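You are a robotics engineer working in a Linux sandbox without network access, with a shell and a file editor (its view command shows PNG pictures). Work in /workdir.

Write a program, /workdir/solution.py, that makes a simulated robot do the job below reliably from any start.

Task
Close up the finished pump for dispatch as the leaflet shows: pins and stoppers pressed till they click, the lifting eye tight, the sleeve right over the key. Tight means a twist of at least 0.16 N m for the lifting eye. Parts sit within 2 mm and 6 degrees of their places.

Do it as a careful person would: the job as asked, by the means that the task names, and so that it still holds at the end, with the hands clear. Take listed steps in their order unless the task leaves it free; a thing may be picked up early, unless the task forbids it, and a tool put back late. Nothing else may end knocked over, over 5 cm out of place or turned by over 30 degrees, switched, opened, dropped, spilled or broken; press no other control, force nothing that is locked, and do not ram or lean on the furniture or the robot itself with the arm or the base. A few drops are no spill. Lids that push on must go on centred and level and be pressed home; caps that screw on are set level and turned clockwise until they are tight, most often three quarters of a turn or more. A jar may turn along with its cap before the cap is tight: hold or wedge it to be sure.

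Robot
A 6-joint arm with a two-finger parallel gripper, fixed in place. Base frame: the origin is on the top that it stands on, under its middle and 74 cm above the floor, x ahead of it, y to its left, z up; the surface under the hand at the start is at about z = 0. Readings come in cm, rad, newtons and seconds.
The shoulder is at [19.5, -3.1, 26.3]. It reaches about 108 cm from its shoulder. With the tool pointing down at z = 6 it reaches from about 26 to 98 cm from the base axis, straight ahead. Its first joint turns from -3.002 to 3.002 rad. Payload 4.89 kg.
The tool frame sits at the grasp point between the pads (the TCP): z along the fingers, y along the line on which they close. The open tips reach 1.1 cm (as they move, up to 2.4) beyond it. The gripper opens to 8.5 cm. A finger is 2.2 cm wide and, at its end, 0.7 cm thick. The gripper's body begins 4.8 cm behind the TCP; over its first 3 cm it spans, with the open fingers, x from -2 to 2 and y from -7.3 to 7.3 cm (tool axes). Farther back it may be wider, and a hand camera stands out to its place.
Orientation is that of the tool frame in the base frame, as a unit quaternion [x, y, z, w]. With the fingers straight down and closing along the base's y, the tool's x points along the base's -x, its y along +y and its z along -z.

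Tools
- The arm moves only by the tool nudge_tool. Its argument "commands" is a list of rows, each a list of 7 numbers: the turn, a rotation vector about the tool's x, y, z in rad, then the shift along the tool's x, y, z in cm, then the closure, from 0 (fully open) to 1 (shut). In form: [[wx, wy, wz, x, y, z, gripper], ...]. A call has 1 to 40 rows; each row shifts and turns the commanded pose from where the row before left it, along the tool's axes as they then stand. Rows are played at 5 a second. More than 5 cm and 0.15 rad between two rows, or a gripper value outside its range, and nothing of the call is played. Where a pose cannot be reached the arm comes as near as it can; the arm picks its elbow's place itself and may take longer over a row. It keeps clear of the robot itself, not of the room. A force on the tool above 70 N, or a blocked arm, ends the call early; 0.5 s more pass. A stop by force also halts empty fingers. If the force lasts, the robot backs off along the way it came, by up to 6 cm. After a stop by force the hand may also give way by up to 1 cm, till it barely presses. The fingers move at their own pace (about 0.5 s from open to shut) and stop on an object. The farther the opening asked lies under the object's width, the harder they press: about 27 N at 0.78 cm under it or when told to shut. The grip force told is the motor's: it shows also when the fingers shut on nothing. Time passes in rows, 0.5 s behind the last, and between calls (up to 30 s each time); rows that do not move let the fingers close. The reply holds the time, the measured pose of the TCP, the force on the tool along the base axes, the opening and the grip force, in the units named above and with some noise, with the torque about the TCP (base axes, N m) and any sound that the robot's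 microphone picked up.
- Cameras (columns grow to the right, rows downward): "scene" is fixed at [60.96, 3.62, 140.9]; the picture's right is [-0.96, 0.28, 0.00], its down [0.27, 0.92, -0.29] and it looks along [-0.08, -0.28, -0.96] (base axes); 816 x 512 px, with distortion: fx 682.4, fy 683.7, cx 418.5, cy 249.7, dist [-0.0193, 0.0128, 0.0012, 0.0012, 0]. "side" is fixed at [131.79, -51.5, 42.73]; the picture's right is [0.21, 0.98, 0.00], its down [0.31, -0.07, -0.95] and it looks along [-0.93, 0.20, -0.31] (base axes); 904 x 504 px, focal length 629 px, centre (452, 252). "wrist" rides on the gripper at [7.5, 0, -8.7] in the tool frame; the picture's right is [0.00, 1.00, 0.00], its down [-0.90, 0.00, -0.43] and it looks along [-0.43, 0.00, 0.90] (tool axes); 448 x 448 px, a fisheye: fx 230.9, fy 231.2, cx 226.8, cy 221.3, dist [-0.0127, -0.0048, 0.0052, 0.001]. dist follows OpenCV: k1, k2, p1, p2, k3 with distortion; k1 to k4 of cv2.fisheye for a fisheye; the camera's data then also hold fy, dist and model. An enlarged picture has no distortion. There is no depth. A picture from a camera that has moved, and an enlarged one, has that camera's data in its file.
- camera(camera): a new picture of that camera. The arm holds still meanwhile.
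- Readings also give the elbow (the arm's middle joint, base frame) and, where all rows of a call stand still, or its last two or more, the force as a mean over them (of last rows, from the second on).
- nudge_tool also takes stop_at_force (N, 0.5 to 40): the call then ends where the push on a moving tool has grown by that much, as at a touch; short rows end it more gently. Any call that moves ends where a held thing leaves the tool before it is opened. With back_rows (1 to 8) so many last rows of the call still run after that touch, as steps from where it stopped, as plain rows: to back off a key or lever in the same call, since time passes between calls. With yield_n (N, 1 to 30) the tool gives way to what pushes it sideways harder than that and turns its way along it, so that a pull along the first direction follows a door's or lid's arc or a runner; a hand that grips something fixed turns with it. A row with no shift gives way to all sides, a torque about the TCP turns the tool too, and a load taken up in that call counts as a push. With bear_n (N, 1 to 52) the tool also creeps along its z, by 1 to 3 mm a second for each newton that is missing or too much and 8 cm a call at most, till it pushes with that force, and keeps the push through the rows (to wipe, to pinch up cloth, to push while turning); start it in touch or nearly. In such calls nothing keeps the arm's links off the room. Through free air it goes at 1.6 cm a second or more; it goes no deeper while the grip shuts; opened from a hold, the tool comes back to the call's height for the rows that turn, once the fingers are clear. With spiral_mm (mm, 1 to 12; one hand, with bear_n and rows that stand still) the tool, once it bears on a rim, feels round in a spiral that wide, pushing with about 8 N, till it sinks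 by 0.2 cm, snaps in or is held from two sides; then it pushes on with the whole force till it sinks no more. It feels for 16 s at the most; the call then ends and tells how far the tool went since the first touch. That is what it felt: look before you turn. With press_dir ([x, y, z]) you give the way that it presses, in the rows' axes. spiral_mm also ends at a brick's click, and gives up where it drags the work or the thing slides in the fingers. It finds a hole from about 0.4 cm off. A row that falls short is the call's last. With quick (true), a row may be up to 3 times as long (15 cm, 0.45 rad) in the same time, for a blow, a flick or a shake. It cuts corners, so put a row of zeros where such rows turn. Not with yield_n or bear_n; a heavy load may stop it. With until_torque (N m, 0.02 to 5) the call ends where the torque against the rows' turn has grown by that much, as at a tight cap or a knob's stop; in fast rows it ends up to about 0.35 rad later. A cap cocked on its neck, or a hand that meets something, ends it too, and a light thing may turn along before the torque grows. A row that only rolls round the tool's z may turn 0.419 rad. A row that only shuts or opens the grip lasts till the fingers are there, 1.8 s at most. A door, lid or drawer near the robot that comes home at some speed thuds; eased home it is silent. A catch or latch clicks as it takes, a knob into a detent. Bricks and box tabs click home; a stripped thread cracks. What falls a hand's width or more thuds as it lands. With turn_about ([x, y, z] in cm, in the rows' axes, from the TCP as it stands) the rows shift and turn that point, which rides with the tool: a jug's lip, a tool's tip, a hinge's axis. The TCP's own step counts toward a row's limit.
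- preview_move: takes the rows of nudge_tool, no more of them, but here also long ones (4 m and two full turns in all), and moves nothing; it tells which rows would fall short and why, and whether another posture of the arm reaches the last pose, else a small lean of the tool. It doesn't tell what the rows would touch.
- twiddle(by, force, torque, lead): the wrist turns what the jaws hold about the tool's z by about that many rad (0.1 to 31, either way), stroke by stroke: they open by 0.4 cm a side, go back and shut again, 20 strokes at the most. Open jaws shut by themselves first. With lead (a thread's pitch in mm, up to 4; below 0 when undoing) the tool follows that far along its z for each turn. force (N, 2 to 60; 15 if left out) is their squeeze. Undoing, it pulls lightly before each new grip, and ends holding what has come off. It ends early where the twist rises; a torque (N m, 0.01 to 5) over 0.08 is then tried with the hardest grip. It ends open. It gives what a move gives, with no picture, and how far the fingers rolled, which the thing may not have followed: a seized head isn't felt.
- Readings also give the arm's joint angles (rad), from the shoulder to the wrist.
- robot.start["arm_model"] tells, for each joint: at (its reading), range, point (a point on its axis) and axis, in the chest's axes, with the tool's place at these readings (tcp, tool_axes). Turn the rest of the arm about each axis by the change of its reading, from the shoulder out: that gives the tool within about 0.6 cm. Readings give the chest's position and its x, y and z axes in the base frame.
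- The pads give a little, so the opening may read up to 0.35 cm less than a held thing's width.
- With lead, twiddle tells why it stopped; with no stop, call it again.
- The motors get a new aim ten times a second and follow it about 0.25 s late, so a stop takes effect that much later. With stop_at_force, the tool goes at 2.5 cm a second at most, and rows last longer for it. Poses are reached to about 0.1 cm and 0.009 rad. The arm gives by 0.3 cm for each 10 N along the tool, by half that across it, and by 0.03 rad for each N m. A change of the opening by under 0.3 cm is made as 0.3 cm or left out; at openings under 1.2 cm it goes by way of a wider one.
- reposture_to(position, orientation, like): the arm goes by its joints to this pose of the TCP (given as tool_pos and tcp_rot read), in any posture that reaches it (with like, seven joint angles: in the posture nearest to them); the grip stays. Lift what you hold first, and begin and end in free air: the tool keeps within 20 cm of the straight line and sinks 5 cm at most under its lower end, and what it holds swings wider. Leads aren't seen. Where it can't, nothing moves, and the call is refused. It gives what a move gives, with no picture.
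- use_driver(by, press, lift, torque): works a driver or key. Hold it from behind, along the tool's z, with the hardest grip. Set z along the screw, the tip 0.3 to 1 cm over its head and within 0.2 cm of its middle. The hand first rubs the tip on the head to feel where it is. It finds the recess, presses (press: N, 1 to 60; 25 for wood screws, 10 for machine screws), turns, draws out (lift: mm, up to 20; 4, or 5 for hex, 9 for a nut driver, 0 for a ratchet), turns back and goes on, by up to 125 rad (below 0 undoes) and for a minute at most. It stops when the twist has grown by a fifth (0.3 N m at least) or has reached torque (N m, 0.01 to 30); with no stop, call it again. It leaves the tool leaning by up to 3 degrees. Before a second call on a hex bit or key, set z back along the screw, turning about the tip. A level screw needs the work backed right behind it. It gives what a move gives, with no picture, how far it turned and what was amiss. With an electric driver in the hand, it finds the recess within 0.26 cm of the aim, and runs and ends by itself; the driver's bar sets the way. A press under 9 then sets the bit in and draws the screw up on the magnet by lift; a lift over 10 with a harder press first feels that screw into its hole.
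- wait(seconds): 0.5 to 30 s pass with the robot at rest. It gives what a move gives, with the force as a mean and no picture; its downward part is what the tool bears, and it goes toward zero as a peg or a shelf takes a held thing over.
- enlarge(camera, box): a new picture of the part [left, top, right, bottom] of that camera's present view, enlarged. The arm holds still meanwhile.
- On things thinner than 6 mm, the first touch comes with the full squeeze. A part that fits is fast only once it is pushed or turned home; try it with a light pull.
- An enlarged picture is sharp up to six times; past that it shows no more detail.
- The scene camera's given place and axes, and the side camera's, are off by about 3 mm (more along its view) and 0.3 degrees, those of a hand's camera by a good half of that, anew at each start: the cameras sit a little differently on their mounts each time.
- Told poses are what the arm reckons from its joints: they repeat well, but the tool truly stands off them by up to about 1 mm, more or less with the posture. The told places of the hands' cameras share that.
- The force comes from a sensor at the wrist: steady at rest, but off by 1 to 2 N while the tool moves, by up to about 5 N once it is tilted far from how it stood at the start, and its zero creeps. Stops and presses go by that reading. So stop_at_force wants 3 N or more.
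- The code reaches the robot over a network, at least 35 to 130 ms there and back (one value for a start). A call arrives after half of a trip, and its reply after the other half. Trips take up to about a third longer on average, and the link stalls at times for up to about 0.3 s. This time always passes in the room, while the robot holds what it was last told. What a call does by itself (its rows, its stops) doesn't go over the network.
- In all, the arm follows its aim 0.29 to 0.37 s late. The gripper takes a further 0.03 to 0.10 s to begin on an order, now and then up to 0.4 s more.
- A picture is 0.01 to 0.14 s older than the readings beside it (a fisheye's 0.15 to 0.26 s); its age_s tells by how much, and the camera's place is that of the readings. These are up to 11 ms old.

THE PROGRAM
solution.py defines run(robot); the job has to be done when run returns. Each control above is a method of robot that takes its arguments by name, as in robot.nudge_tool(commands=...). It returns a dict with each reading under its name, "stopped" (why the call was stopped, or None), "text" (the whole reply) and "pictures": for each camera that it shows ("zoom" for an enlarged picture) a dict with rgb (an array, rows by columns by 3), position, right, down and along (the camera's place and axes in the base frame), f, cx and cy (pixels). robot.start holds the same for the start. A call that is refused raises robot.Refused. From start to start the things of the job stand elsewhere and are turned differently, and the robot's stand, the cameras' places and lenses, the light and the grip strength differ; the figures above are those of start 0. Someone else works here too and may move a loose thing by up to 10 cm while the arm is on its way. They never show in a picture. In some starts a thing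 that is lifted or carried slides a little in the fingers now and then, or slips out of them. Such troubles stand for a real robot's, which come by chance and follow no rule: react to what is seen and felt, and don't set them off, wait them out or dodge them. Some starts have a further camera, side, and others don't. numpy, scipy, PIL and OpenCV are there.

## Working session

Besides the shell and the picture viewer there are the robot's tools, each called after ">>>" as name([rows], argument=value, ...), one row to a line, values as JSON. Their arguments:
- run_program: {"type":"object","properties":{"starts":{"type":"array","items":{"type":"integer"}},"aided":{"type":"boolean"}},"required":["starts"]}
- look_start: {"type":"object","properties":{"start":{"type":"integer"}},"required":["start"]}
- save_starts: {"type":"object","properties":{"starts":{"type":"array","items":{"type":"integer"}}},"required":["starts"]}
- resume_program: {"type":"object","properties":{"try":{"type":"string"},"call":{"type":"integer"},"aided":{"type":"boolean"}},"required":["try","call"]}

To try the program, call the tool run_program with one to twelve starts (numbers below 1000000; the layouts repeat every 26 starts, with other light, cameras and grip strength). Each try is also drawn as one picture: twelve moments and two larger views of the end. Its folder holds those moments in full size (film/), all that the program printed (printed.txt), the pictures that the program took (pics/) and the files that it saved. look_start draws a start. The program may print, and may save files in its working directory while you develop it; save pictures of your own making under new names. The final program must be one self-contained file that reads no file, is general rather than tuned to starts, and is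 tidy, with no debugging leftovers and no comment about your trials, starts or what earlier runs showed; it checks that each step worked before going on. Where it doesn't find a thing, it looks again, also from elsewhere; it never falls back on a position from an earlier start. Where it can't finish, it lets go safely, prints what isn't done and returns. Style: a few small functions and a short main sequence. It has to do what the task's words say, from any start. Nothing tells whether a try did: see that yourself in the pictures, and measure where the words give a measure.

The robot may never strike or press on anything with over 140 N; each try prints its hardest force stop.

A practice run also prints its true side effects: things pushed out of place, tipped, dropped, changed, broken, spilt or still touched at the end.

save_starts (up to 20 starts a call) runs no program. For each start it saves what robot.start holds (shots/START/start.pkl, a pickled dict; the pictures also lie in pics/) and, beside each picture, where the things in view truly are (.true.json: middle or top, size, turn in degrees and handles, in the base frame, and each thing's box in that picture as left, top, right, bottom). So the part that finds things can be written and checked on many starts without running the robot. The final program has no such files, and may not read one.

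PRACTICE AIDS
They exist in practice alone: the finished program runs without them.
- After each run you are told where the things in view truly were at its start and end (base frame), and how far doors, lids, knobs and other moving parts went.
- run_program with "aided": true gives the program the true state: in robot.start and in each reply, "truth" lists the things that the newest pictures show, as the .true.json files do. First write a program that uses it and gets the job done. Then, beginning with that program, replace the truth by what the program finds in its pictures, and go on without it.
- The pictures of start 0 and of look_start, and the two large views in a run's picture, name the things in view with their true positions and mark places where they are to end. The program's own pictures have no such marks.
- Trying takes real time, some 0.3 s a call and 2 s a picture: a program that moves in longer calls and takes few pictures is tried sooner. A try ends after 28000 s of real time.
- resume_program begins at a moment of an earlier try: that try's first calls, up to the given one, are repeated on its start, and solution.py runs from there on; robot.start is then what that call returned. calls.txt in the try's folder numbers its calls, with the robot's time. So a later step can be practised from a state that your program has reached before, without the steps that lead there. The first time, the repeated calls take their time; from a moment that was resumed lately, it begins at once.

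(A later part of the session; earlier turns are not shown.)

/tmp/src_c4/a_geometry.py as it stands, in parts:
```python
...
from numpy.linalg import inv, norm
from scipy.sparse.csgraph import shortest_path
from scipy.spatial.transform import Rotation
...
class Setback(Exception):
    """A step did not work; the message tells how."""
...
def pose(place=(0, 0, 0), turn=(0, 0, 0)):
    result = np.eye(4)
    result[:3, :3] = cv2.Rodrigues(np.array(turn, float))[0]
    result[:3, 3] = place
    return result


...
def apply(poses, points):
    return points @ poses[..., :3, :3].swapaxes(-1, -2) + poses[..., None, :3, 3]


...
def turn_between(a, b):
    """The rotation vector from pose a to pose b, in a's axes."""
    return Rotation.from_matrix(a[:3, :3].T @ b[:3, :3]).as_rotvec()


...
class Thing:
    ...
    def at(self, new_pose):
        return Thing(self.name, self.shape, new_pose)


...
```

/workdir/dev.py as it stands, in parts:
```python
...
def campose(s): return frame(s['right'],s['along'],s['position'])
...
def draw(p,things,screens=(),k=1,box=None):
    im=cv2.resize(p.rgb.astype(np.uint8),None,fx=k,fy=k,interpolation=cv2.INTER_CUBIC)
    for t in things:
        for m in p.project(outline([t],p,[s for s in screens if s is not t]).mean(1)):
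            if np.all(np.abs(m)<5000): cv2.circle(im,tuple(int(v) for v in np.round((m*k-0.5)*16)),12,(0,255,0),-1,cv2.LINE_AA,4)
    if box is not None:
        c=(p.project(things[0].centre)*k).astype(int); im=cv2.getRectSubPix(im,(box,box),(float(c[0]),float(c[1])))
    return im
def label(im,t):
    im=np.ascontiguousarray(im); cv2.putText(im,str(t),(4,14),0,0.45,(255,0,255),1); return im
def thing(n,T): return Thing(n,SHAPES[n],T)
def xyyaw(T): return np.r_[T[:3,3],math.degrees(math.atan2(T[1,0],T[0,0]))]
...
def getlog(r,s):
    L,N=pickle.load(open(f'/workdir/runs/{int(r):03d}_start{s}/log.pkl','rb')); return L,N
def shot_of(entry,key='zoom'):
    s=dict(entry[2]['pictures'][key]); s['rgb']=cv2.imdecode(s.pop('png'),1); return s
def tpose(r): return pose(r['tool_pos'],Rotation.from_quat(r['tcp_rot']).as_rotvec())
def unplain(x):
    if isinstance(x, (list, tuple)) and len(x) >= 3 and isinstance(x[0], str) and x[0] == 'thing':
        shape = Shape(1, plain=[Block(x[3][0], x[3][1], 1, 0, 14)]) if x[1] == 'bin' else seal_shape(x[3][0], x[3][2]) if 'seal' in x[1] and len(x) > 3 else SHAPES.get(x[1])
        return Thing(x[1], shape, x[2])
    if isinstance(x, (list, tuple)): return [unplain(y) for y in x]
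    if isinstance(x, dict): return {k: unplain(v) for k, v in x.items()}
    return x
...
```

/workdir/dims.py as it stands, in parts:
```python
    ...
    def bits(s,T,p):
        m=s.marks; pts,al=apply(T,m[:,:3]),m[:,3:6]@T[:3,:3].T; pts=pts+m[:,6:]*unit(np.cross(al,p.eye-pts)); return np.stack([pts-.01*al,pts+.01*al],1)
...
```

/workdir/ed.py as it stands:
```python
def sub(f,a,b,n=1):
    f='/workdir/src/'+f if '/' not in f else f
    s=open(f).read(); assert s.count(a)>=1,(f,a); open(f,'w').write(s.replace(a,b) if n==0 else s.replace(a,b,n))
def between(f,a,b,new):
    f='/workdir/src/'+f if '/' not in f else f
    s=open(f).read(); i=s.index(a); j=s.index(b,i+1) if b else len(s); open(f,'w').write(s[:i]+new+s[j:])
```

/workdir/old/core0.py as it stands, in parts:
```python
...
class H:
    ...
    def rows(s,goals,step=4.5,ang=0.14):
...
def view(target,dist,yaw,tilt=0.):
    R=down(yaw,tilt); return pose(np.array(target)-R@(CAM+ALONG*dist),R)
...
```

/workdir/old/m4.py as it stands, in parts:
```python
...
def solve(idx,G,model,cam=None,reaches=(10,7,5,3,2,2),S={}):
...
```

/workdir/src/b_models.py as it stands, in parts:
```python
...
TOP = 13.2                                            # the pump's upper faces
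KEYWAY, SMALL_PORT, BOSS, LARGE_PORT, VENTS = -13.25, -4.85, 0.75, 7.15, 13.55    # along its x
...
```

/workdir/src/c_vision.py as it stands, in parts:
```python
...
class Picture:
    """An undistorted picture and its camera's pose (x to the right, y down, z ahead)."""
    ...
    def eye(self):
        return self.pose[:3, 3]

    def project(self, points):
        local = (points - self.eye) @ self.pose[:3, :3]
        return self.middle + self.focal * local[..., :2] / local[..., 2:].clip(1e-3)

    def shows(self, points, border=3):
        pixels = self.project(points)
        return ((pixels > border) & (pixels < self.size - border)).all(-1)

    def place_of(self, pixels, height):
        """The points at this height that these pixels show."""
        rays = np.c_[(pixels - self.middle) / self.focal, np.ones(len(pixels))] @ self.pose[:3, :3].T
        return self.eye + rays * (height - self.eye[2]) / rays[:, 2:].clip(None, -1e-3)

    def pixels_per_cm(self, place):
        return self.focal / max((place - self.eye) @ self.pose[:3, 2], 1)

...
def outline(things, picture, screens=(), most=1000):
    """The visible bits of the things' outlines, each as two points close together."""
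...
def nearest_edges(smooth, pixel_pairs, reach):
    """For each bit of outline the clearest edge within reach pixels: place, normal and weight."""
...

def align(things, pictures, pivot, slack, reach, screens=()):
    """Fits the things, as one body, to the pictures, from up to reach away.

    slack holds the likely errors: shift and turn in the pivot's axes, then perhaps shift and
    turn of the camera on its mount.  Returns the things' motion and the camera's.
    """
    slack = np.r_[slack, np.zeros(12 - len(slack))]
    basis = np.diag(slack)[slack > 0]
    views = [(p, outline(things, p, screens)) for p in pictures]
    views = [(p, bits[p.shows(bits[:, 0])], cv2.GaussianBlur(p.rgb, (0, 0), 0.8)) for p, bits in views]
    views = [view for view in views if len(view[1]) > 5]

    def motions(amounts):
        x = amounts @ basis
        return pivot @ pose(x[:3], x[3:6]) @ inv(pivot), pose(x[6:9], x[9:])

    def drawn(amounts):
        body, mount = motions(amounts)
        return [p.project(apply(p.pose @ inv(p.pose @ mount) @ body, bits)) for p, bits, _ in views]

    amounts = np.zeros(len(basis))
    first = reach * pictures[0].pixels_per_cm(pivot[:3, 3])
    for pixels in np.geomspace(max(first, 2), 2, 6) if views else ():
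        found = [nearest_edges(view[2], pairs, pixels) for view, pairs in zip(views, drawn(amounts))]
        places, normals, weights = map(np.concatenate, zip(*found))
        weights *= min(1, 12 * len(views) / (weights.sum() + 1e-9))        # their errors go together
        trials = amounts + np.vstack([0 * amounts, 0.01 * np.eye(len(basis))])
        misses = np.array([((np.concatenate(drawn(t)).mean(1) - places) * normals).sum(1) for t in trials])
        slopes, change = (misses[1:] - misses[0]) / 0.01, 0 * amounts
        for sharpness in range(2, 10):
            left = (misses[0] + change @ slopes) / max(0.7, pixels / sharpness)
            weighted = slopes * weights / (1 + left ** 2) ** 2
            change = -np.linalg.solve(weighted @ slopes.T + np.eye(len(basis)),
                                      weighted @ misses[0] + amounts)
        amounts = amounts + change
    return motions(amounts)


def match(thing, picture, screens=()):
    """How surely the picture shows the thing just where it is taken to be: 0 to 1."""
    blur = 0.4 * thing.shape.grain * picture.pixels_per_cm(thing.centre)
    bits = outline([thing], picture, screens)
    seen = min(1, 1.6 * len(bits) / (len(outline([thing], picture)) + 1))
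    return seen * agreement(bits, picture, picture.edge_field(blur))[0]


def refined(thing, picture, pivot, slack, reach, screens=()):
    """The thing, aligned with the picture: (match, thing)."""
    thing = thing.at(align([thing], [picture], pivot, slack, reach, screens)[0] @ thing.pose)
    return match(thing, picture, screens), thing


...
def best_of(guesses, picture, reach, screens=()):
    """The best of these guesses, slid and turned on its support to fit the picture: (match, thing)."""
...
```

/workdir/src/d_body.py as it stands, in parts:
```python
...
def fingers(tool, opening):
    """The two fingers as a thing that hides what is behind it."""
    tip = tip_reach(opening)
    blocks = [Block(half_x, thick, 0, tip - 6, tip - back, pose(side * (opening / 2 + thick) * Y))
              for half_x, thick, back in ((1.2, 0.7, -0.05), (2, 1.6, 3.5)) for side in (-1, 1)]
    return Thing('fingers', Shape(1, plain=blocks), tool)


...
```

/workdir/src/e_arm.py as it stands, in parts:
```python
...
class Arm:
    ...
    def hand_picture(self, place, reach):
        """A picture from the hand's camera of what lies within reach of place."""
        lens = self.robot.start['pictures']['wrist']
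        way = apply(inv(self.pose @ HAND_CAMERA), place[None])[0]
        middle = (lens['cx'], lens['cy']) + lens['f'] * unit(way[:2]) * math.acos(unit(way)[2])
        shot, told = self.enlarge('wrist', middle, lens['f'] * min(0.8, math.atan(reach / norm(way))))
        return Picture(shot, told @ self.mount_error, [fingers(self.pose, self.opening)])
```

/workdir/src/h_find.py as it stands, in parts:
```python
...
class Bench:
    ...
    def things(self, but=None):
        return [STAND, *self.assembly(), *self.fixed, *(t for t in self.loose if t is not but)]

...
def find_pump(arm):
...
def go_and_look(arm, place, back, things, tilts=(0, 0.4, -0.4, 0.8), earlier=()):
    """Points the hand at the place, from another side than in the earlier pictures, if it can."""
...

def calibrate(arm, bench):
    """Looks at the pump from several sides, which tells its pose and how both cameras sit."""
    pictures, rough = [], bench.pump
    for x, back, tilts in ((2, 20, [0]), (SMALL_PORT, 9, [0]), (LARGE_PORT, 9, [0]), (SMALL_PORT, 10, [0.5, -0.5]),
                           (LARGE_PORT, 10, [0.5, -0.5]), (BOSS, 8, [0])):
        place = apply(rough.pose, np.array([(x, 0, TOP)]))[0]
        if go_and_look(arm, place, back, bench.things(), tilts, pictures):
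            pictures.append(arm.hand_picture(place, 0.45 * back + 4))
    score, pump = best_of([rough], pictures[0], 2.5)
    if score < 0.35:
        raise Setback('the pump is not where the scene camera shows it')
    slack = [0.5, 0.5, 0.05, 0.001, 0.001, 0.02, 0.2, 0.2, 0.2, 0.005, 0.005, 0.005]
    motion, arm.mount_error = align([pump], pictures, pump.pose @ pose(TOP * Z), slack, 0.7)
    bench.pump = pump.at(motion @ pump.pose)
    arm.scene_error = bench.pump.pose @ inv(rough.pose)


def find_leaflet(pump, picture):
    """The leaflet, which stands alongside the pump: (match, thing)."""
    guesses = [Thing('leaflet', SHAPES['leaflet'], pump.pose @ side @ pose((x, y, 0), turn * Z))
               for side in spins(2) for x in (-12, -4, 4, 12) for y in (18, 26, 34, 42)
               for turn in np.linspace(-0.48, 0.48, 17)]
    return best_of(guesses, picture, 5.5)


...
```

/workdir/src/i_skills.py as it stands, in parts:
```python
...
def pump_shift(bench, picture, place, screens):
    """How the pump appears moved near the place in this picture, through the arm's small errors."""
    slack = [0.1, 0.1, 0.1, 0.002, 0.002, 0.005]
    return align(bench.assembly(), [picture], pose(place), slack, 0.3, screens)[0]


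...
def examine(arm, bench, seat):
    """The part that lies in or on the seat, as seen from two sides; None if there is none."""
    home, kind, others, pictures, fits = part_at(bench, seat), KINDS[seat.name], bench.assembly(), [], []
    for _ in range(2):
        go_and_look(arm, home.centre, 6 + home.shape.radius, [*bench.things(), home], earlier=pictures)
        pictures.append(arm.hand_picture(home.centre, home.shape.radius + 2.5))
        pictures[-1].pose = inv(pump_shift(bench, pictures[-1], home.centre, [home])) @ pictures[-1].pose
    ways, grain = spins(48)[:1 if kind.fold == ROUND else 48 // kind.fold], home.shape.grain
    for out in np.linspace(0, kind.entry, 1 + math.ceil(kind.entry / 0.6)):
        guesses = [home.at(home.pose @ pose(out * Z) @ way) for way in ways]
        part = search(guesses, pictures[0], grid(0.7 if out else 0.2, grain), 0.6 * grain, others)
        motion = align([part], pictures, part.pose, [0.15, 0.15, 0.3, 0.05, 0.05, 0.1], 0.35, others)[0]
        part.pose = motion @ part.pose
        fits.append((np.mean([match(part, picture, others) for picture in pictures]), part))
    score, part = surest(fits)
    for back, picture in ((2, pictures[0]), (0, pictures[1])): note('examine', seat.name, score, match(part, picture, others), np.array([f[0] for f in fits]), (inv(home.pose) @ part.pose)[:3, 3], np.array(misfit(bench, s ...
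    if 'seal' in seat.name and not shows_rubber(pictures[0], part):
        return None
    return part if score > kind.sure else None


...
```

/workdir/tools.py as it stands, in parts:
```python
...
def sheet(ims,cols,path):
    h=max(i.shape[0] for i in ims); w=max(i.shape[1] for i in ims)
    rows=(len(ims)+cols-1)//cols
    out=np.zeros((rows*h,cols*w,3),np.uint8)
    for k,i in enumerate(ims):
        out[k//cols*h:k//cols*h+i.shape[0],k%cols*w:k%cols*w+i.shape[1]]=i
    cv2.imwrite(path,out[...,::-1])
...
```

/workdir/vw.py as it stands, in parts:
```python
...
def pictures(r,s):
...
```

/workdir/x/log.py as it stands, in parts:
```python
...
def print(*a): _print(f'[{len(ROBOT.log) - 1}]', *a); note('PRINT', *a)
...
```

```bash
cd /workdir; sed -n '20,75p' runs/023_start7/notes.txt | grep -v confirm | cut -c1-200; echo; grep -v confirm runs/023_start0/notes.txt | cut -c1-200 | head -120
```

```text
[44] STATE 0 large seal 49
[44] PLAN large seal 1.3 True [ 46.43 -15.83   1.64] width 4.8 tilts [15. 15.]
[47] hover large seal 0.95 [-0.47  0.57 -0.  ]
[51] gripped 3.25 1.4 4.8 [-0.03  0.1   0.01] True
[54] hand large seal 0.46 [ 0.03 -0.13 -0.  ] [ 0. -0.  0.] SLID 0.66 [ 0.72 -0.13 -0.4 ] [-0.   -0.4   0.01] 1.8
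[54] pump [-0.02  0.01  0.01]
[54] PRINT large seal: the large seal has slid too far in the fingers
[63] examine large seal 0.59 0.73 [0.59 0.56] [-0.09  0.02 -0.04] [ 0.1  -0.04  0.01]
[63] examine large seal 0.59 0.44 [0.59 0.56] [-0.09  0.02 -0.04] [ 0.1  -0.04  0.01]
[63] tint 0.1965909
[91] PLAN large seal 17.53 True [63.83  7.41  0.19] width 4.8 tilts [53. 53.]
[94] hover large seal 0.98 [-0.07  0.11  0.  ]
[97] gripped 3.39 1.6 4.8 [ 0.03  0.02 -0.11] True
[100] hand large seal 0.86 [ 0.11 -0.09  0.01] [0.   0.   0.02] slid 0.88 [-0.18 -0.09  0.15] [0.   0.13 0.01] 1.2
[100] pump [-0.05  0.08  0.02]
[102] in [ 0.01 -0.01  0.66] 0.6 [ 0.5  0.2 -0.1] False 0 1.6
[102] in [ 0.01 -0.01  0.66] 0.6 [ 0.5  0.2 -0.1] False 0 1.6
[108] examine large seal 0.7 0.75 [0.7  0.49] [-0.06 -0.1   0.09] [0.12 0.09 0.02]
[108] examine large seal 0.7 0.66 [0.7  0.49] [-0.06 -0.1   0.09] [0.12 0.09 0.02]
[108] tint -0.014690876
[108] STATE 1 small seal 98
[108] PLAN small seal 1.58 True [ 52.66 -17.     1.64] width 3.4 tilts [30. 30.]
[111] hover small seal 0.94 [-0.44  0.49  0.  ]
[115] gripped 2.44 1.5 3.4 [ 0.11 -0.01 -0.13] True
[118] hand small seal 0.84 [ 0.18 -0.18  0.  ] [0.   0.   0.02] slid 0.87 [ 0.01 -0.19  0.26] [ 0.01 -0.02  0.03] 2.2
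[118] pump [-0.01  0.01  0.01]
[120] in [-0.02  0.09  0.85] 0.88 [-0.7  1.   1.7] False 0 2.3
[120] in [-0.02  0.09  0.85] 0.88 [-0.7  1.   1.7] False 0 2.3
[126] examine small seal 0.56 0.65 [0.56 0.54] [-0.07  0.14  0.09] [0.15 0.09 0.01]
[126] examine small seal 0.56 0.47 [0.56 0.54] [-0.07  0.14  0.09] [0.15 0.09 0.01]

[3] leaflet 0.59 [ 23.53 -66.03   0.  ]
[15] pump [ 42.06 -42.71   0.01] [-0.06 -0.08  0.23]
[38] STATE 0 large seal 45
[38] PLAN large seal 1.13 True [ 59.31 -38.23   1.64] width 4.8 tilts [0. 0.]
[41] hover large seal 0.94 [-0.1   0.04  0.  ]
[44] gripped 3.27 1.5 4.8 [ 0.04  0.01 -0.02] True
[47] hand large seal 0.66 [ 0.05 -0.03  0.01] [-0.  0.  0.] slid 0.68 [-0.25 -0.03  0.41] [-0.   -0.06  0.  ] 1.4
[47] pump [-0.   -0.02  0.01]
[49] in [-0.01  0.03  1.11] 1.06 [-0.3  0.   0.1] False 0 1.4
[49] in [-0.01  0.03  1.11] 1.06 [-0.3  0.   0.1] False 0 1.4
[55] examine large seal 0.9 0.94 [0.9 0.9] [-0.03  0.11  0.18] [0.12 0.18 0.02]
[55] examine large seal 0.9 0.86 [0.9 0.9] [-0.03  0.11  0.18] [0.12 0.18 0.02]
[55] tint 0.0040462017
[55] STATE 1 small seal 46
[55] PLAN small seal 1.81 True [ 54.88 -33.56   1.64] width 3.4 tilts [30. 30.]
[58] hover small seal 0.93 [-0.05  0.03  0.  ]
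[61] gripped 2.49 2.1 3.4 [-0.05 -0.   -0.05] True
[64] hand small seal 0.88 [ 0.12 -0.01  0.  ] [ 0. -0.  0.] slid 0.9 [-0.33 -0.02  0.7 ] [ 0.   -0.33  0.01] 1.7
[64] pump [ 0.01 -0.03  0.03]
[67] in [0.03 0.03 0.96] 1.01 [-0.1 -0.2  1.1] False 0 1.8
[67] in [0.03 0.03 0.96] 1.01 [-0.1 -0.2  1.1] False 0 1.8
[73] examine small seal 0.9 0.88 [0.9  0.73] [-0.1   0.02  0.09] [0.1  0.09 0.  ]
[73] examine small seal 0.9 0.92 [0.9  0.73] [-0.1   0.02  0.09] [0.1  0.09 0.  ]
[73] tint 0.0116961
[73] STATE 2 large cover 48
[73] PLAN large cover 0.32 True [ 59.14 -59.59   1.45] width 2 tilts [0. 0.]
[76] hover large cover 0.97 [-0.05  0.1   0.  ]
[80] gripped 1.92 21.1 2 [ 0.03 -0.   -0.05] True
[83] hand large cover 0.85 [ 0.   -0.04 -0.  ] [-0. -0. -0.] slid 0.85 [-0.   -0.04  0.01] [-0. -0. -0.] 21.3
[83] pump [ 0.01 -0.   -0.01]
[86] in [-0.02 -0.02  0.01] 0 [-0.3  0.2  1. ] True 0 20.8
[86] in [-0.02 -0.02  0.01] 0 [-0.3  0.2  1. ] True 0 20.8
[87] in [ 0.   -0.03  0.01] 0 [-1.28  1.78  7.36] False 0 21.4
[93] examine large cover 0.91 0.97 [0.91 0.91 0.46] [ 0.02  0.04 -0.01] [ 0.04 -0.01  0.  ]
[93] examine large cover 0.91 0.86 [0.91 0.91 0.46] [ 0.02  0.04 -0.01] [ 0.04 -0.01  0.  ]
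[93] STATE 3 small cover 49
[93] PLAN small cover 0.32 True [ 70.54 -52.4    1.45] width 2 tilts [0. 0.]
[96] hover small cover 0.96 [-0.11  0.08 -0.  ]
[100] gripped 2.01 23.5 2 [ 0.01 -0.02  0.09] True
[103] hand small cover 0.7 [ 0.01 -0.01 -0.  ] [-0.01  0.    0.04] slid 0.73 [ 0.13 -0.01  0.01] [-0.01 -0.09  0.04] 23.3
[103] pump [-0.   -0.03  0.02]
[106] in [ 0.01  0.03 -0.07] 0 [-1.3  0.9  4.9] False 0 23.7
[106] in [ 0.01  0.03 -0.07] 0 [-1.3  0.9  4.9] False 0 23.7
[107] in [ 0.    0.02 -0.09] 0 [-0.32  1.39  7.18] False 0 23.7
[113] examine small cover 0.87 0.94 [0.87 0.87 0.43] [-0.    0.01 -0.02] [ 0.01 -0.02  0.06]
[113] examine small cover 0.87 0.81 [0.87 0.87 0.43] [-0.    0.01 -0.02] [ 0.01 -0.02  0.06]
[113] STATE 4 pin 51
[113] PLAN pin 0.55 True [ 33.17 -15.43   1.9 ] width 1.4 tilts [15. 15.]
[116] hover pin 0.89 [ 0.  -0.1  0. ]
[120] gripped 1.41 24.3 1.4 [-0.04  0.05  0.09] True
[123] hand pin 0.4 [-0.02 -0.03  0.  ] [-0.   -0.01 -0.  ] slid 0.38 [-0.05 -0.02 -0.07] [-0.    0.28 -0.  ] 24.2
[123] pump [ 0.01 -0.02  0.01]
[126] in [0.07 0.03 0.44] 0.04 [ 0.  -1.   1.2] True 0 24.1
[126] in [0.07 0.03 0.44] 0.04 [ 0.  -1.   1.2] True 0 24.1
[127] in [0.07 0.04 0.41] 0.04 [-0.88  0.81  9.52] False 0 24.4
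[134] press -0.0 [-0.8  0.7  2.4] True 1 0.0
[139] examine pin 0.83 0.9 [0.83 0.36 0.43 0.23] [ 0.01  0.01 -0.  ] [ 0.02 -0.    0.01]
[139] examine pin 0.83 0.76 [0.83 0.36 0.43 0.23] [ 0.01  0.01 -0.  ] [ 0.02 -0.    0.01]
[139] STATE 5 pin 53
[139] PLAN pin 0.86 True [29.31 -8.85  1.9 ] width 1.4 tilts [30. 30.]
[142] hover pin 0.84 [ 0.02 -0.13  0.  ]
[145] gripped 1.41 23.9 1.4 [-0.02 -0.02  0.04] True
[148] hand pin 0.69 [-0.08 -0.05 -0.01] [-0.  0. -0.] slid 0.54 [ 0.36 -0.05 -0.51] [-0.  -0.1 -0. ] 24.0
[148] pump [ 0.01 -0.03  0.01]
[151] in [ 0.08 -0.05  0.41] 0 [-1.1 -1.2  2.4] True 1 24.1
[151] in [ 0.08 -0.05  0.41] 0 [-1.1 -1.2  2.4] True 1 24.1
[152] in [ 0.09 -0.03  0.41] 0 [-1.45 -0.08  8.98] False 1 24.3
[159] press -0.01 [-0.7  0.3  1.8] True 2 0.0
[164] examine pin 0.81 0.81 [0.81 0.42 0.29 0.27] [ 0.03  0.   -0.  ] [ 0.03 -0.    0.  ]
[164] examine pin 0.81 0.81 [0.81 0.42 0.29 0.27] [ 0.03  0.   -0.  ] [ 0.03 -0.    0.  ]
[164] STATE 6 pin 55
[164] PLAN pin 0.96 True [ 25.85 -10.89   1.9 ] width 1.4 tilts [30. 30.]
[167] hover pin 0.91 [ 0.04 -0.11  0.  ]
[171] gripped 1.41 23.7 1.4 [ 0.02  0.02 -0.02] True
[174] hand pin 0.69 [-0.01 -0.04 -0.  ] [0.   0.01 0.  ] slid 0.6 [ 0.35 -0.04 -0.37] [ 0.   -0.19  0.01] 24.1
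[174] pump [ 0.03 -0.05  0.01]
[177] in [ 0.01 -0.02  0.42] 0 [-0.3 -1.4  1.6] True 2 24.0
[177] in [ 0.01 -0.02  0.42] 0 [-0.3 -1.4  1.6] True 2 24.0
[178] in [ 0.01 -0.01  0.42] 0 [-1.42 -0.04  9.47] False 2 23.6
[185] press -0.03 [-0.8  0.4  1.9] True 3 0.0
[190] examine pin 0.87 0.91 [0.87 0.6  0.34 0.33] [0.04 0.02 0.01] [0.04 0.01 0.01]
[190] examine pin 0.87 0.82 [0.87 0.6  0.34 0.33] [0.04 0.02 0.01] [0.04 0.01 0.01]
[190] STATE 7 pin 57
[190] PLAN pin 2.6 True [ 44.44 -22.47   0.7 ] width 1.4 tilts [15. 75.]
[193] hover pin 0.57 [-0.04 -0.01  0.  ]
[197] gripped 1.35 19.4 1.4 [ 0.07 -0.05  0.08] True
[200] hand pin 0.74 [-0.09 -0.01 -0.  ] [-0.  0. -0.] slid 0.76 [ 0.05 -0.01 -0.22] [-0.    0.   -0.01] 19.7
[200] pump [ 0.01 -0.04 -0.01]
[202] in [-0.02  0.04  0.52] 0.57 [-1.2  3.9  8.4] False 3 19.2
[202] in [-0.02  0.04  0.52] 0.57 [-1.2  3.9  8.4] False 3 19.2
[202] in [-0.02  0.04  0.52] 0.57 [-1.2  3.9  8.4] False 3 19.2
[209] press 0.01 [-0.7  0.7  2.2] True 4 0.0
[214] examine pin 0.8 0.78 [0.8  0.48 0.31 0.21] [0.02 0.01 0.01] [0.03 0.01 0.02]
[214] examine pin 0.8 0.81 [0.8  0.48 0.31 0.21] [0.02 0.01 0.01] [0.03 0.01 0.02]
[214] STATE 8 pin 59
[214] PLAN pin 6.3 True [ 30.29 -25.55   0.7 ] width 1.4 tilts [15. 75.]
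[217] hover pin 0.68 [ 0.04 -0.05  0.  ]
[221] gripped 1.35 19.0 1.4 [0.05 0.02 0.05] True
[224] hand pin 0.73 [-0.04  0.01 -0.  ] [ 0.    0.   -0.01] slid 0.74 [ 0.04  0.02 -0.1 ] [ 0.   -0.04 -0.01] 18.8
[224] pump [-0.   -0.02  0.02]
[226] in [0.01 0.01 0.71] 0.8 [-2.1  1.1  6.4] False 4 19.3
[226] in [0.01 0.01 0.71] 0.8 [-2.1  1.1  6.4] False 4 19.3
[226] in [0.01 0.01 0.71] 0.8 [-2.1  1.1  6.4] False 4 19.3
[233] press 0.01 [-1.1  1.   1.5] True 5 0.0
[238] examine pin 0.79 0.82 [0.79 0.48 0.42 0.26] [-0.02  0.    0.03] [0.02 0.03 0.02]
[238] examine pin 0.79 0.77 [0.79 0.48 0.42 0.26] [-0.02  0.    0.03] [0.02 0.03 0.02]
[238] STATE 9 pin 61
[238] PRINT pin: no pin is to be had
[242] examine pin 0.15 0.26 [ 0.03  0.05  0.15 -0.05] [-0.55  0.8   0.9 ] [0.96 0.9  0.03]
[242] examine pin 0.15 0.04 [ 0.03  0.05  0.15 -0.05] [-0.55  0.8   0.9 ] [0.96 0.9  0.03]
[256] PRINT pin: no pin is to be had
[260] examine pin 0.07 0.0 [ 0.06 -0.01  0.07 -0.07] [ 0.14 -0.83  1.2 ] [0.84 1.2  0.04]
[260] examine pin 0.07 0.14 [ 0.06 -0.01  0.07 -0.07] [ 0.14 -0.83  1.2 ] [0.84 1.2  0.04]
[274] PRINT pin: no pin is to be had
[278] examine pin 0.06 -0.03 [ 0.03 -0.03  0.06 -0.09] [ 0.15 -0.65  0.82] [0.67 0.82 0.06]
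[278] examine pin 0.06 0.14 [ 0.03 -0.03  0.06 -0.09] [ 0.15 -0.65  0.82] [0.67 0.82 0.06]
[292] PRINT pin: no pin is to be had
[296] examine pin 0.04 -0.02 [ 0.04 -0.03 -0.04 -0.13] [-0.15 -0.22  0.03] [0.27 0.03 0.01]
[296] examine pin 0.04 0.1 [ 0.04 -0.03 -0.04 -0.13] [-0.15 -0.22  0.03] [0.27 0.03 0.01]
[310] PRINT pin: no pin is to be had
```

```bash
cd /workdir && head -5 runs/023_start7/notes.txt | cut -c1-200; cat > cv.py <<'E'
"""cv.py RUN START: calibration overlays"""
from dev import *
L,N=getlog(sys.argv[1],sys.argv[2]); N=unplain(N)
i,a,k=[n for n in N if 'mount' in n[2]][0]
print(xyyaw(k['pump'].pose),k['mount'][:3,3],turn_between(pose(),k['mount']))
ims=[]
for j in range(i+1):
    if L[j][0]=='enlarge' and L[j][1]['camera']=='wrist':
        sh=shot_of(L[j]); p=Picture(sh,campose(sh)@k['mount'],[fingers(tpose(L[j-1][2]),8.5)])
        ims.append(label(draw(p,[k['pump']]),f"{j} {match(k['pump'],p):.2f}"))
sheet(ims,3,'v/a.png')
E
python cv.py 23 7
```

```text
[3] leaflet 0.75 [49.54 29.66 -0.  ]
[15] pump [55.08 -4.9  -0.02] [ 0.03  0.05 -0.24]
[18] confirm rest 0.63 [ 51.52 -16.78   0.68]
[19] confirm rack 0.91 [ 82.3  -18.9    1.05]
[20] confirm large cover 0.98 [ 30.66 -13.64   1.45]
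[55.082 -4.904 -0.023  0.404] [ 0.027  0.048 -0.241] [0.001 0.002 0.   ]
```

View /workdir/v/a.png

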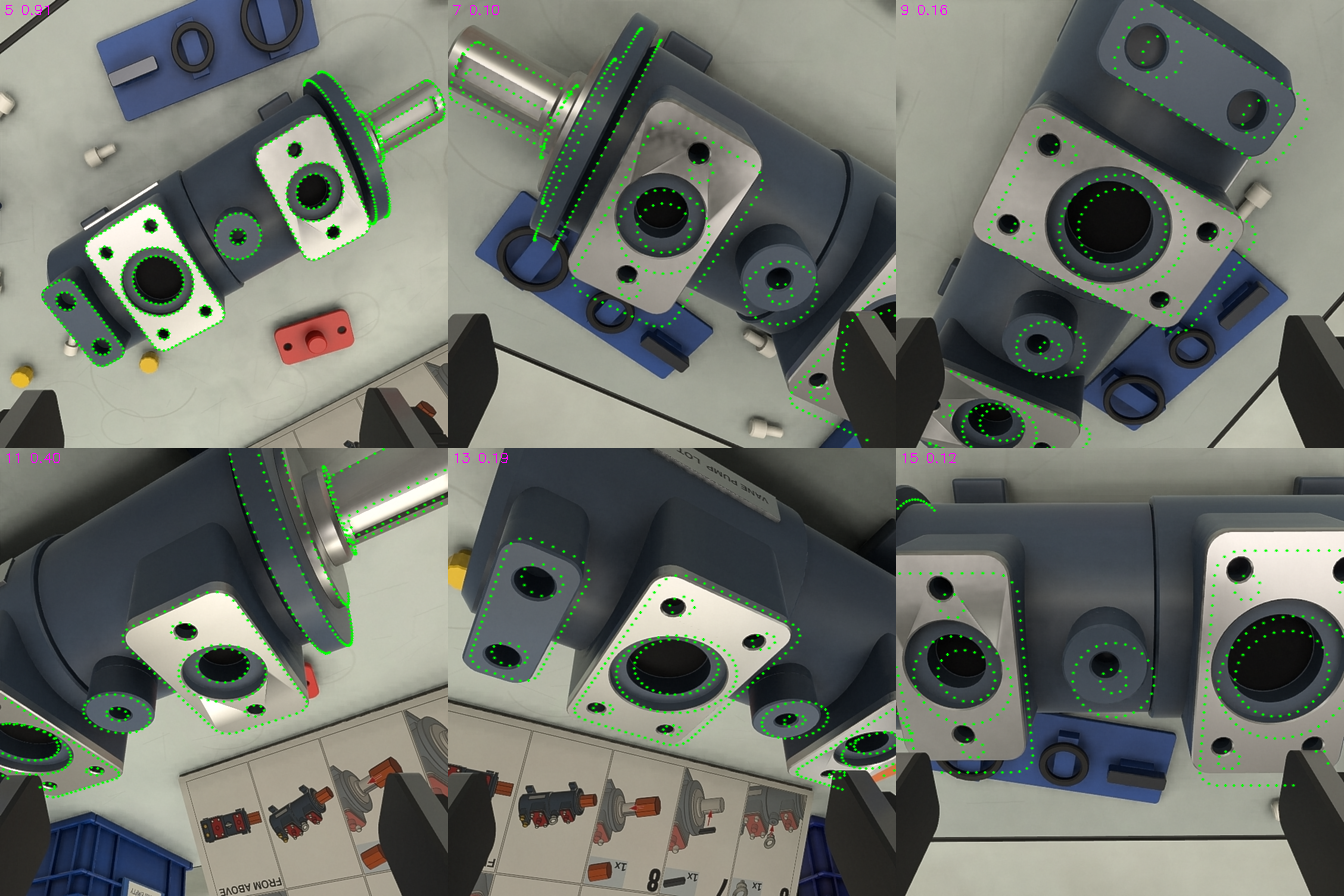

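```bash
cd /workdir && python - <<'E'
from ed import *
between('c_vision.py',"def align(","def match(",'''def align(things, pictures, pivot, slack, reach, screens=()):
    """The motion that fits the things, as one body, to the pictures, from up to reach away.

    slack holds the likely errors: shift and turn in the pivot's axes.
    """
    basis = np.diag(slack)[np.array(slack) > 0]
    views = [(p, outline(things, p, screens)) for p in pictures]
    views = [(p, bits[p.shows(bits[:, 0])], cv2.GaussianBlur(p.rgb, (0, 0), 0.8)) for p, bits in views]
    views = [view for view in views if len(view[1]) > 5]

    def motion(amounts):
        return pivot @ pose(*np.split(amounts @ basis, 2)) @ inv(pivot)

    def drawn(amounts):
        return [picture.project(apply(motion(amounts), bits)) for picture, bits, _ in views]

    amounts = np.zeros(len(basis))
    first = reach * pictures[0].pixels_per_cm(pivot[:3, 3])
    for pixels in np.geomspace(max(first, 2), 2, 6) if views else ():
        found = [nearest_edges(view[2], pairs, pixels) for view, pairs in zip(views, drawn(amounts))]
        places, normals, weights = map(np.concatenate, zip(*found))
        weights *= min(1, 12 * len(views) / (weights.sum() + 1e-9))        # their errors go together
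        trials = amounts + np.vstack([0 * amounts, 0.01 * np.eye(len(basis))])
        misses = np.array([((np.concatenate(drawn(t)).mean(1) - places) * normals).sum(1) for t in trials])
        slopes, change = (misses[1:] - misses[0]) / 0.01, 0 * amounts
        for sharpness in range(2, 10):
            left = (misses[0] + change @ slopes) / max(0.7, pixels / sharpness)
            weighted = slopes * weights / (1 + left ** 2) ** 2
            change = -np.linalg.solve(weighted @ slopes.T + np.eye(len(basis)),
                                      weighted @ misses[0] + amounts)
        amounts = amounts + change
    return motion(amounts)


''')
sub('c_vision.py',"reach, screens)[0] @ thing.pose","reach, screens) @ thing.pose")
sub('i_skills.py',"slack, 0.3, screens)[0]","slack, 0.3, screens)")
sub('i_skills.py',"0.35, others)[0]","0.35, others)")
sub('a_geometry.py',"from scipy.sparse","from scipy.optimize import least_squares\nfrom scipy.sparse")
between('h_find.py',"def calibrate(","def find_leaflet(",'''def reconcile(rough, sightings):
    """The pump's pose, and the camera's error on its mount, that explain these (picture, pump) best."""
    slack = np.array([1, 1, 0.05, 0.001, 0.001, 0.03, 0.2, 0.2, 0.2, 0.004, 0.004, 0.004])
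    points = np.array([(x, y, TOP) for x in range(-8, 16, 2) for y in (-4, 0, 4)])

    def poses(amounts):
        shift, turn, camera_shift, camera_turn = np.split(amounts * slack, 4)
        return rough.pose @ pose(shift, turn), pose(camera_shift, camera_turn)

    def misses(amounts):
        (pump_pose, mount), rows = poses(amounts), [amounts]
        for picture, pump in sightings:
            seen = apply(pump.pose, points)
            drawn = apply(picture.pose @ inv(picture.pose @ mount) @ pump_pose, points)
            miss = (picture.project(drawn) - picture.project(seen))[picture.shows(seen)]
            rows.append(miss.ravel() / picture.pixels_per_cm(seen.mean(0)) / (0.02 * len(miss) ** 0.5))
        return np.concatenate(rows)

    return poses(least_squares(misses, np.zeros(12)).x)


def calibrate(arm, bench):
    """Looks at the pump from several sides, which tells its pose and how both cameras sit."""
    pictures, sightings, rough, arm.mount_error = [], [], bench.pump, pose()
    for x, back, tilts in ((2, 20, [0]), (SMALL_PORT, 9, [0]), (LARGE_PORT, 9, [0]), (SMALL_PORT, 10, [0.5, -0.5]),
                           (LARGE_PORT, 10, [0.5, -0.5]), (BOSS, 8, [0])):
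        place = apply(rough.pose, np.array([(x, 0, TOP)]))[0]
        if go_and_look(arm, place, back, bench.things(), tilts, pictures):
            pictures.append(arm.hand_picture(place, 0.45 * back + 4))
            pump = best_of([rough], pictures[-1], 2.5)[1]
            score, pump = refined(pump, pictures[-1], pose(place), [0.3, 0.3, 0.3, 0.005, 0.005, 0.02], 0.4)
            sightings += [(pictures[-1], pump)] if score > 0.55 else []
    if len(sightings) < 3:
        raise Setback('the pump is not where the scene camera shows it')
    pump_pose, arm.mount_error = reconcile(rough, sightings)
    bench.pump, arm.scene_error = rough.at(pump_pose), pump_pose @ inv(rough.pose) @ arm.scene_error


''')
E
cat > t10.py <<'E'
from dev import *
import dev
for r,s in [(23,7),(23,0),(17,7)]+[(12,k) for k in (0,1,4,11,15,22,24)]:
    try: L,N=getlog(r,s)
    except Exception as e: print(r,s,e); continue
    class A: scene_error=pose()
    sh=[shot_of(e) for e in L[:6] if e[0]=='enlarge' and e[1]['camera']=='scene'][0]
    A.pose=tpose(L[0][2]); A.scene_picture=staticmethod(lambda: Picture(sh,campose(sh)))
    rough=find_pump(A); S=[]; sc=[]; t0=time.time()
    for j in [j for j in range(20) if L[j][0]=='enlarge' and L[j][1]['camera']=='wrist'][:6]:
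        s_=shot_of(L[j]); p=Picture(s_,campose(s_),[fingers(tpose(L[j-1][2]),8.5)]); place=p.place_of(p.size[None]/2,TOP)[0]
        pump=best_of([rough],p,2.5)[1]; score,pump=refined(pump,p,pose(place),[0.3,0.3,0.3,0.005,0.005,0.02],0.4); sc.append(score); S.append((p,pump))
    P,M=reconcile(rough,S); res=[]
    for p,pump in S:
        place=p.place_of(p.size[None]/2,TOP)[0]; p.pose=p.pose@M
        res.append(norm((align([rough.at(P)],[p],pose(place),[.1,.1,.1,.002,.002,.005],.3)@pose(place))[:3,3]-place))
    print(r,s,xyyaw(P),M[:3,3],1000*turn_between(pose(),M),np.round(sc,2),np.round(res,2),round(time.time()-t0))
E
export OPENBLAS_NUM_THREADS=1; python t10.py
```

```text
23 7 [55.021 -4.56   0.008  0.173] [ 0.307  0.307 -0.071] [ 2.24  -0.523  4.8  ] [0.91 0.53 0.76 0.38 0.6  0.42] [0.03 0.06 0.06 0.05 0.04 0.06] 2
23 0 [ 42.05  -42.726  -0.005 134.982] [-0.007 -0.096  0.193] [-1.268 -2.435  5.088] [0.93 0.69 0.78 0.43 0.7  0.49] [0.01 0.03 0.04 0.02 0.01 0.06] 2
17 7 [54.991 -4.503 -0.06  -0.11 ] [ 0.354  0.348 -0.066] [ 6.306 -4.453  5.503] [0.85 0.39 0.76 0.48 0.12 0.49] [0.02 0.03 0.03 0.02 0.03 0.05] 2
12 0 [ 42.064 -42.738   0.013 135.06 ] [-0.018 -0.122  0.166] [-2.922 -2.396  2.738] [0.91 0.69 0.39] [0.02 0.02 0.02] 1
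12 1 [55.168  5.46   0.003  0.114] [ 0.012 -0.038  0.033] [ 1.522 -1.392 -3.868] [0.86 0.38 0.71] [0.01 0.02 0.01] 1
12 4 [ 42.032 -42.792  -0.003 134.821] [ 0.016  0.053 -0.026] [-2.724  0.78   3.604] [0.9  0.69 0.39] [0.02 0.01 0.01] 1
12 11 [ 35.072 -49.781   0.003 135.113] [-0.079 -0.006  0.055] [-3.076 -4.544 -2.339] [0.89 0.33 0.33] [0.01 0.04 0.02] 1
12 15 [60.058 -9.497  0.001 -0.074] [-0.015 -0.028 -0.002] [-1.48  -3.795 -3.183] [0.85 0.37 0.74] [0.01 0.01 0.02] 1
12 22 [59.99  -9.496  0.002  0.098] [ 0.037 -0.127 -0.03 ] [-1.602 -1.922  0.255] [0.86 0.4  0.74] [0.01 0.01 0.01] 1
12 24 [31.619 39.181 -0.017 44.964] [ 0.027  0.008 -0.298] [-0.163 -1.246 -1.037] [0.83 0.35 0.73] [0.03 0.04 0.03] 1
```

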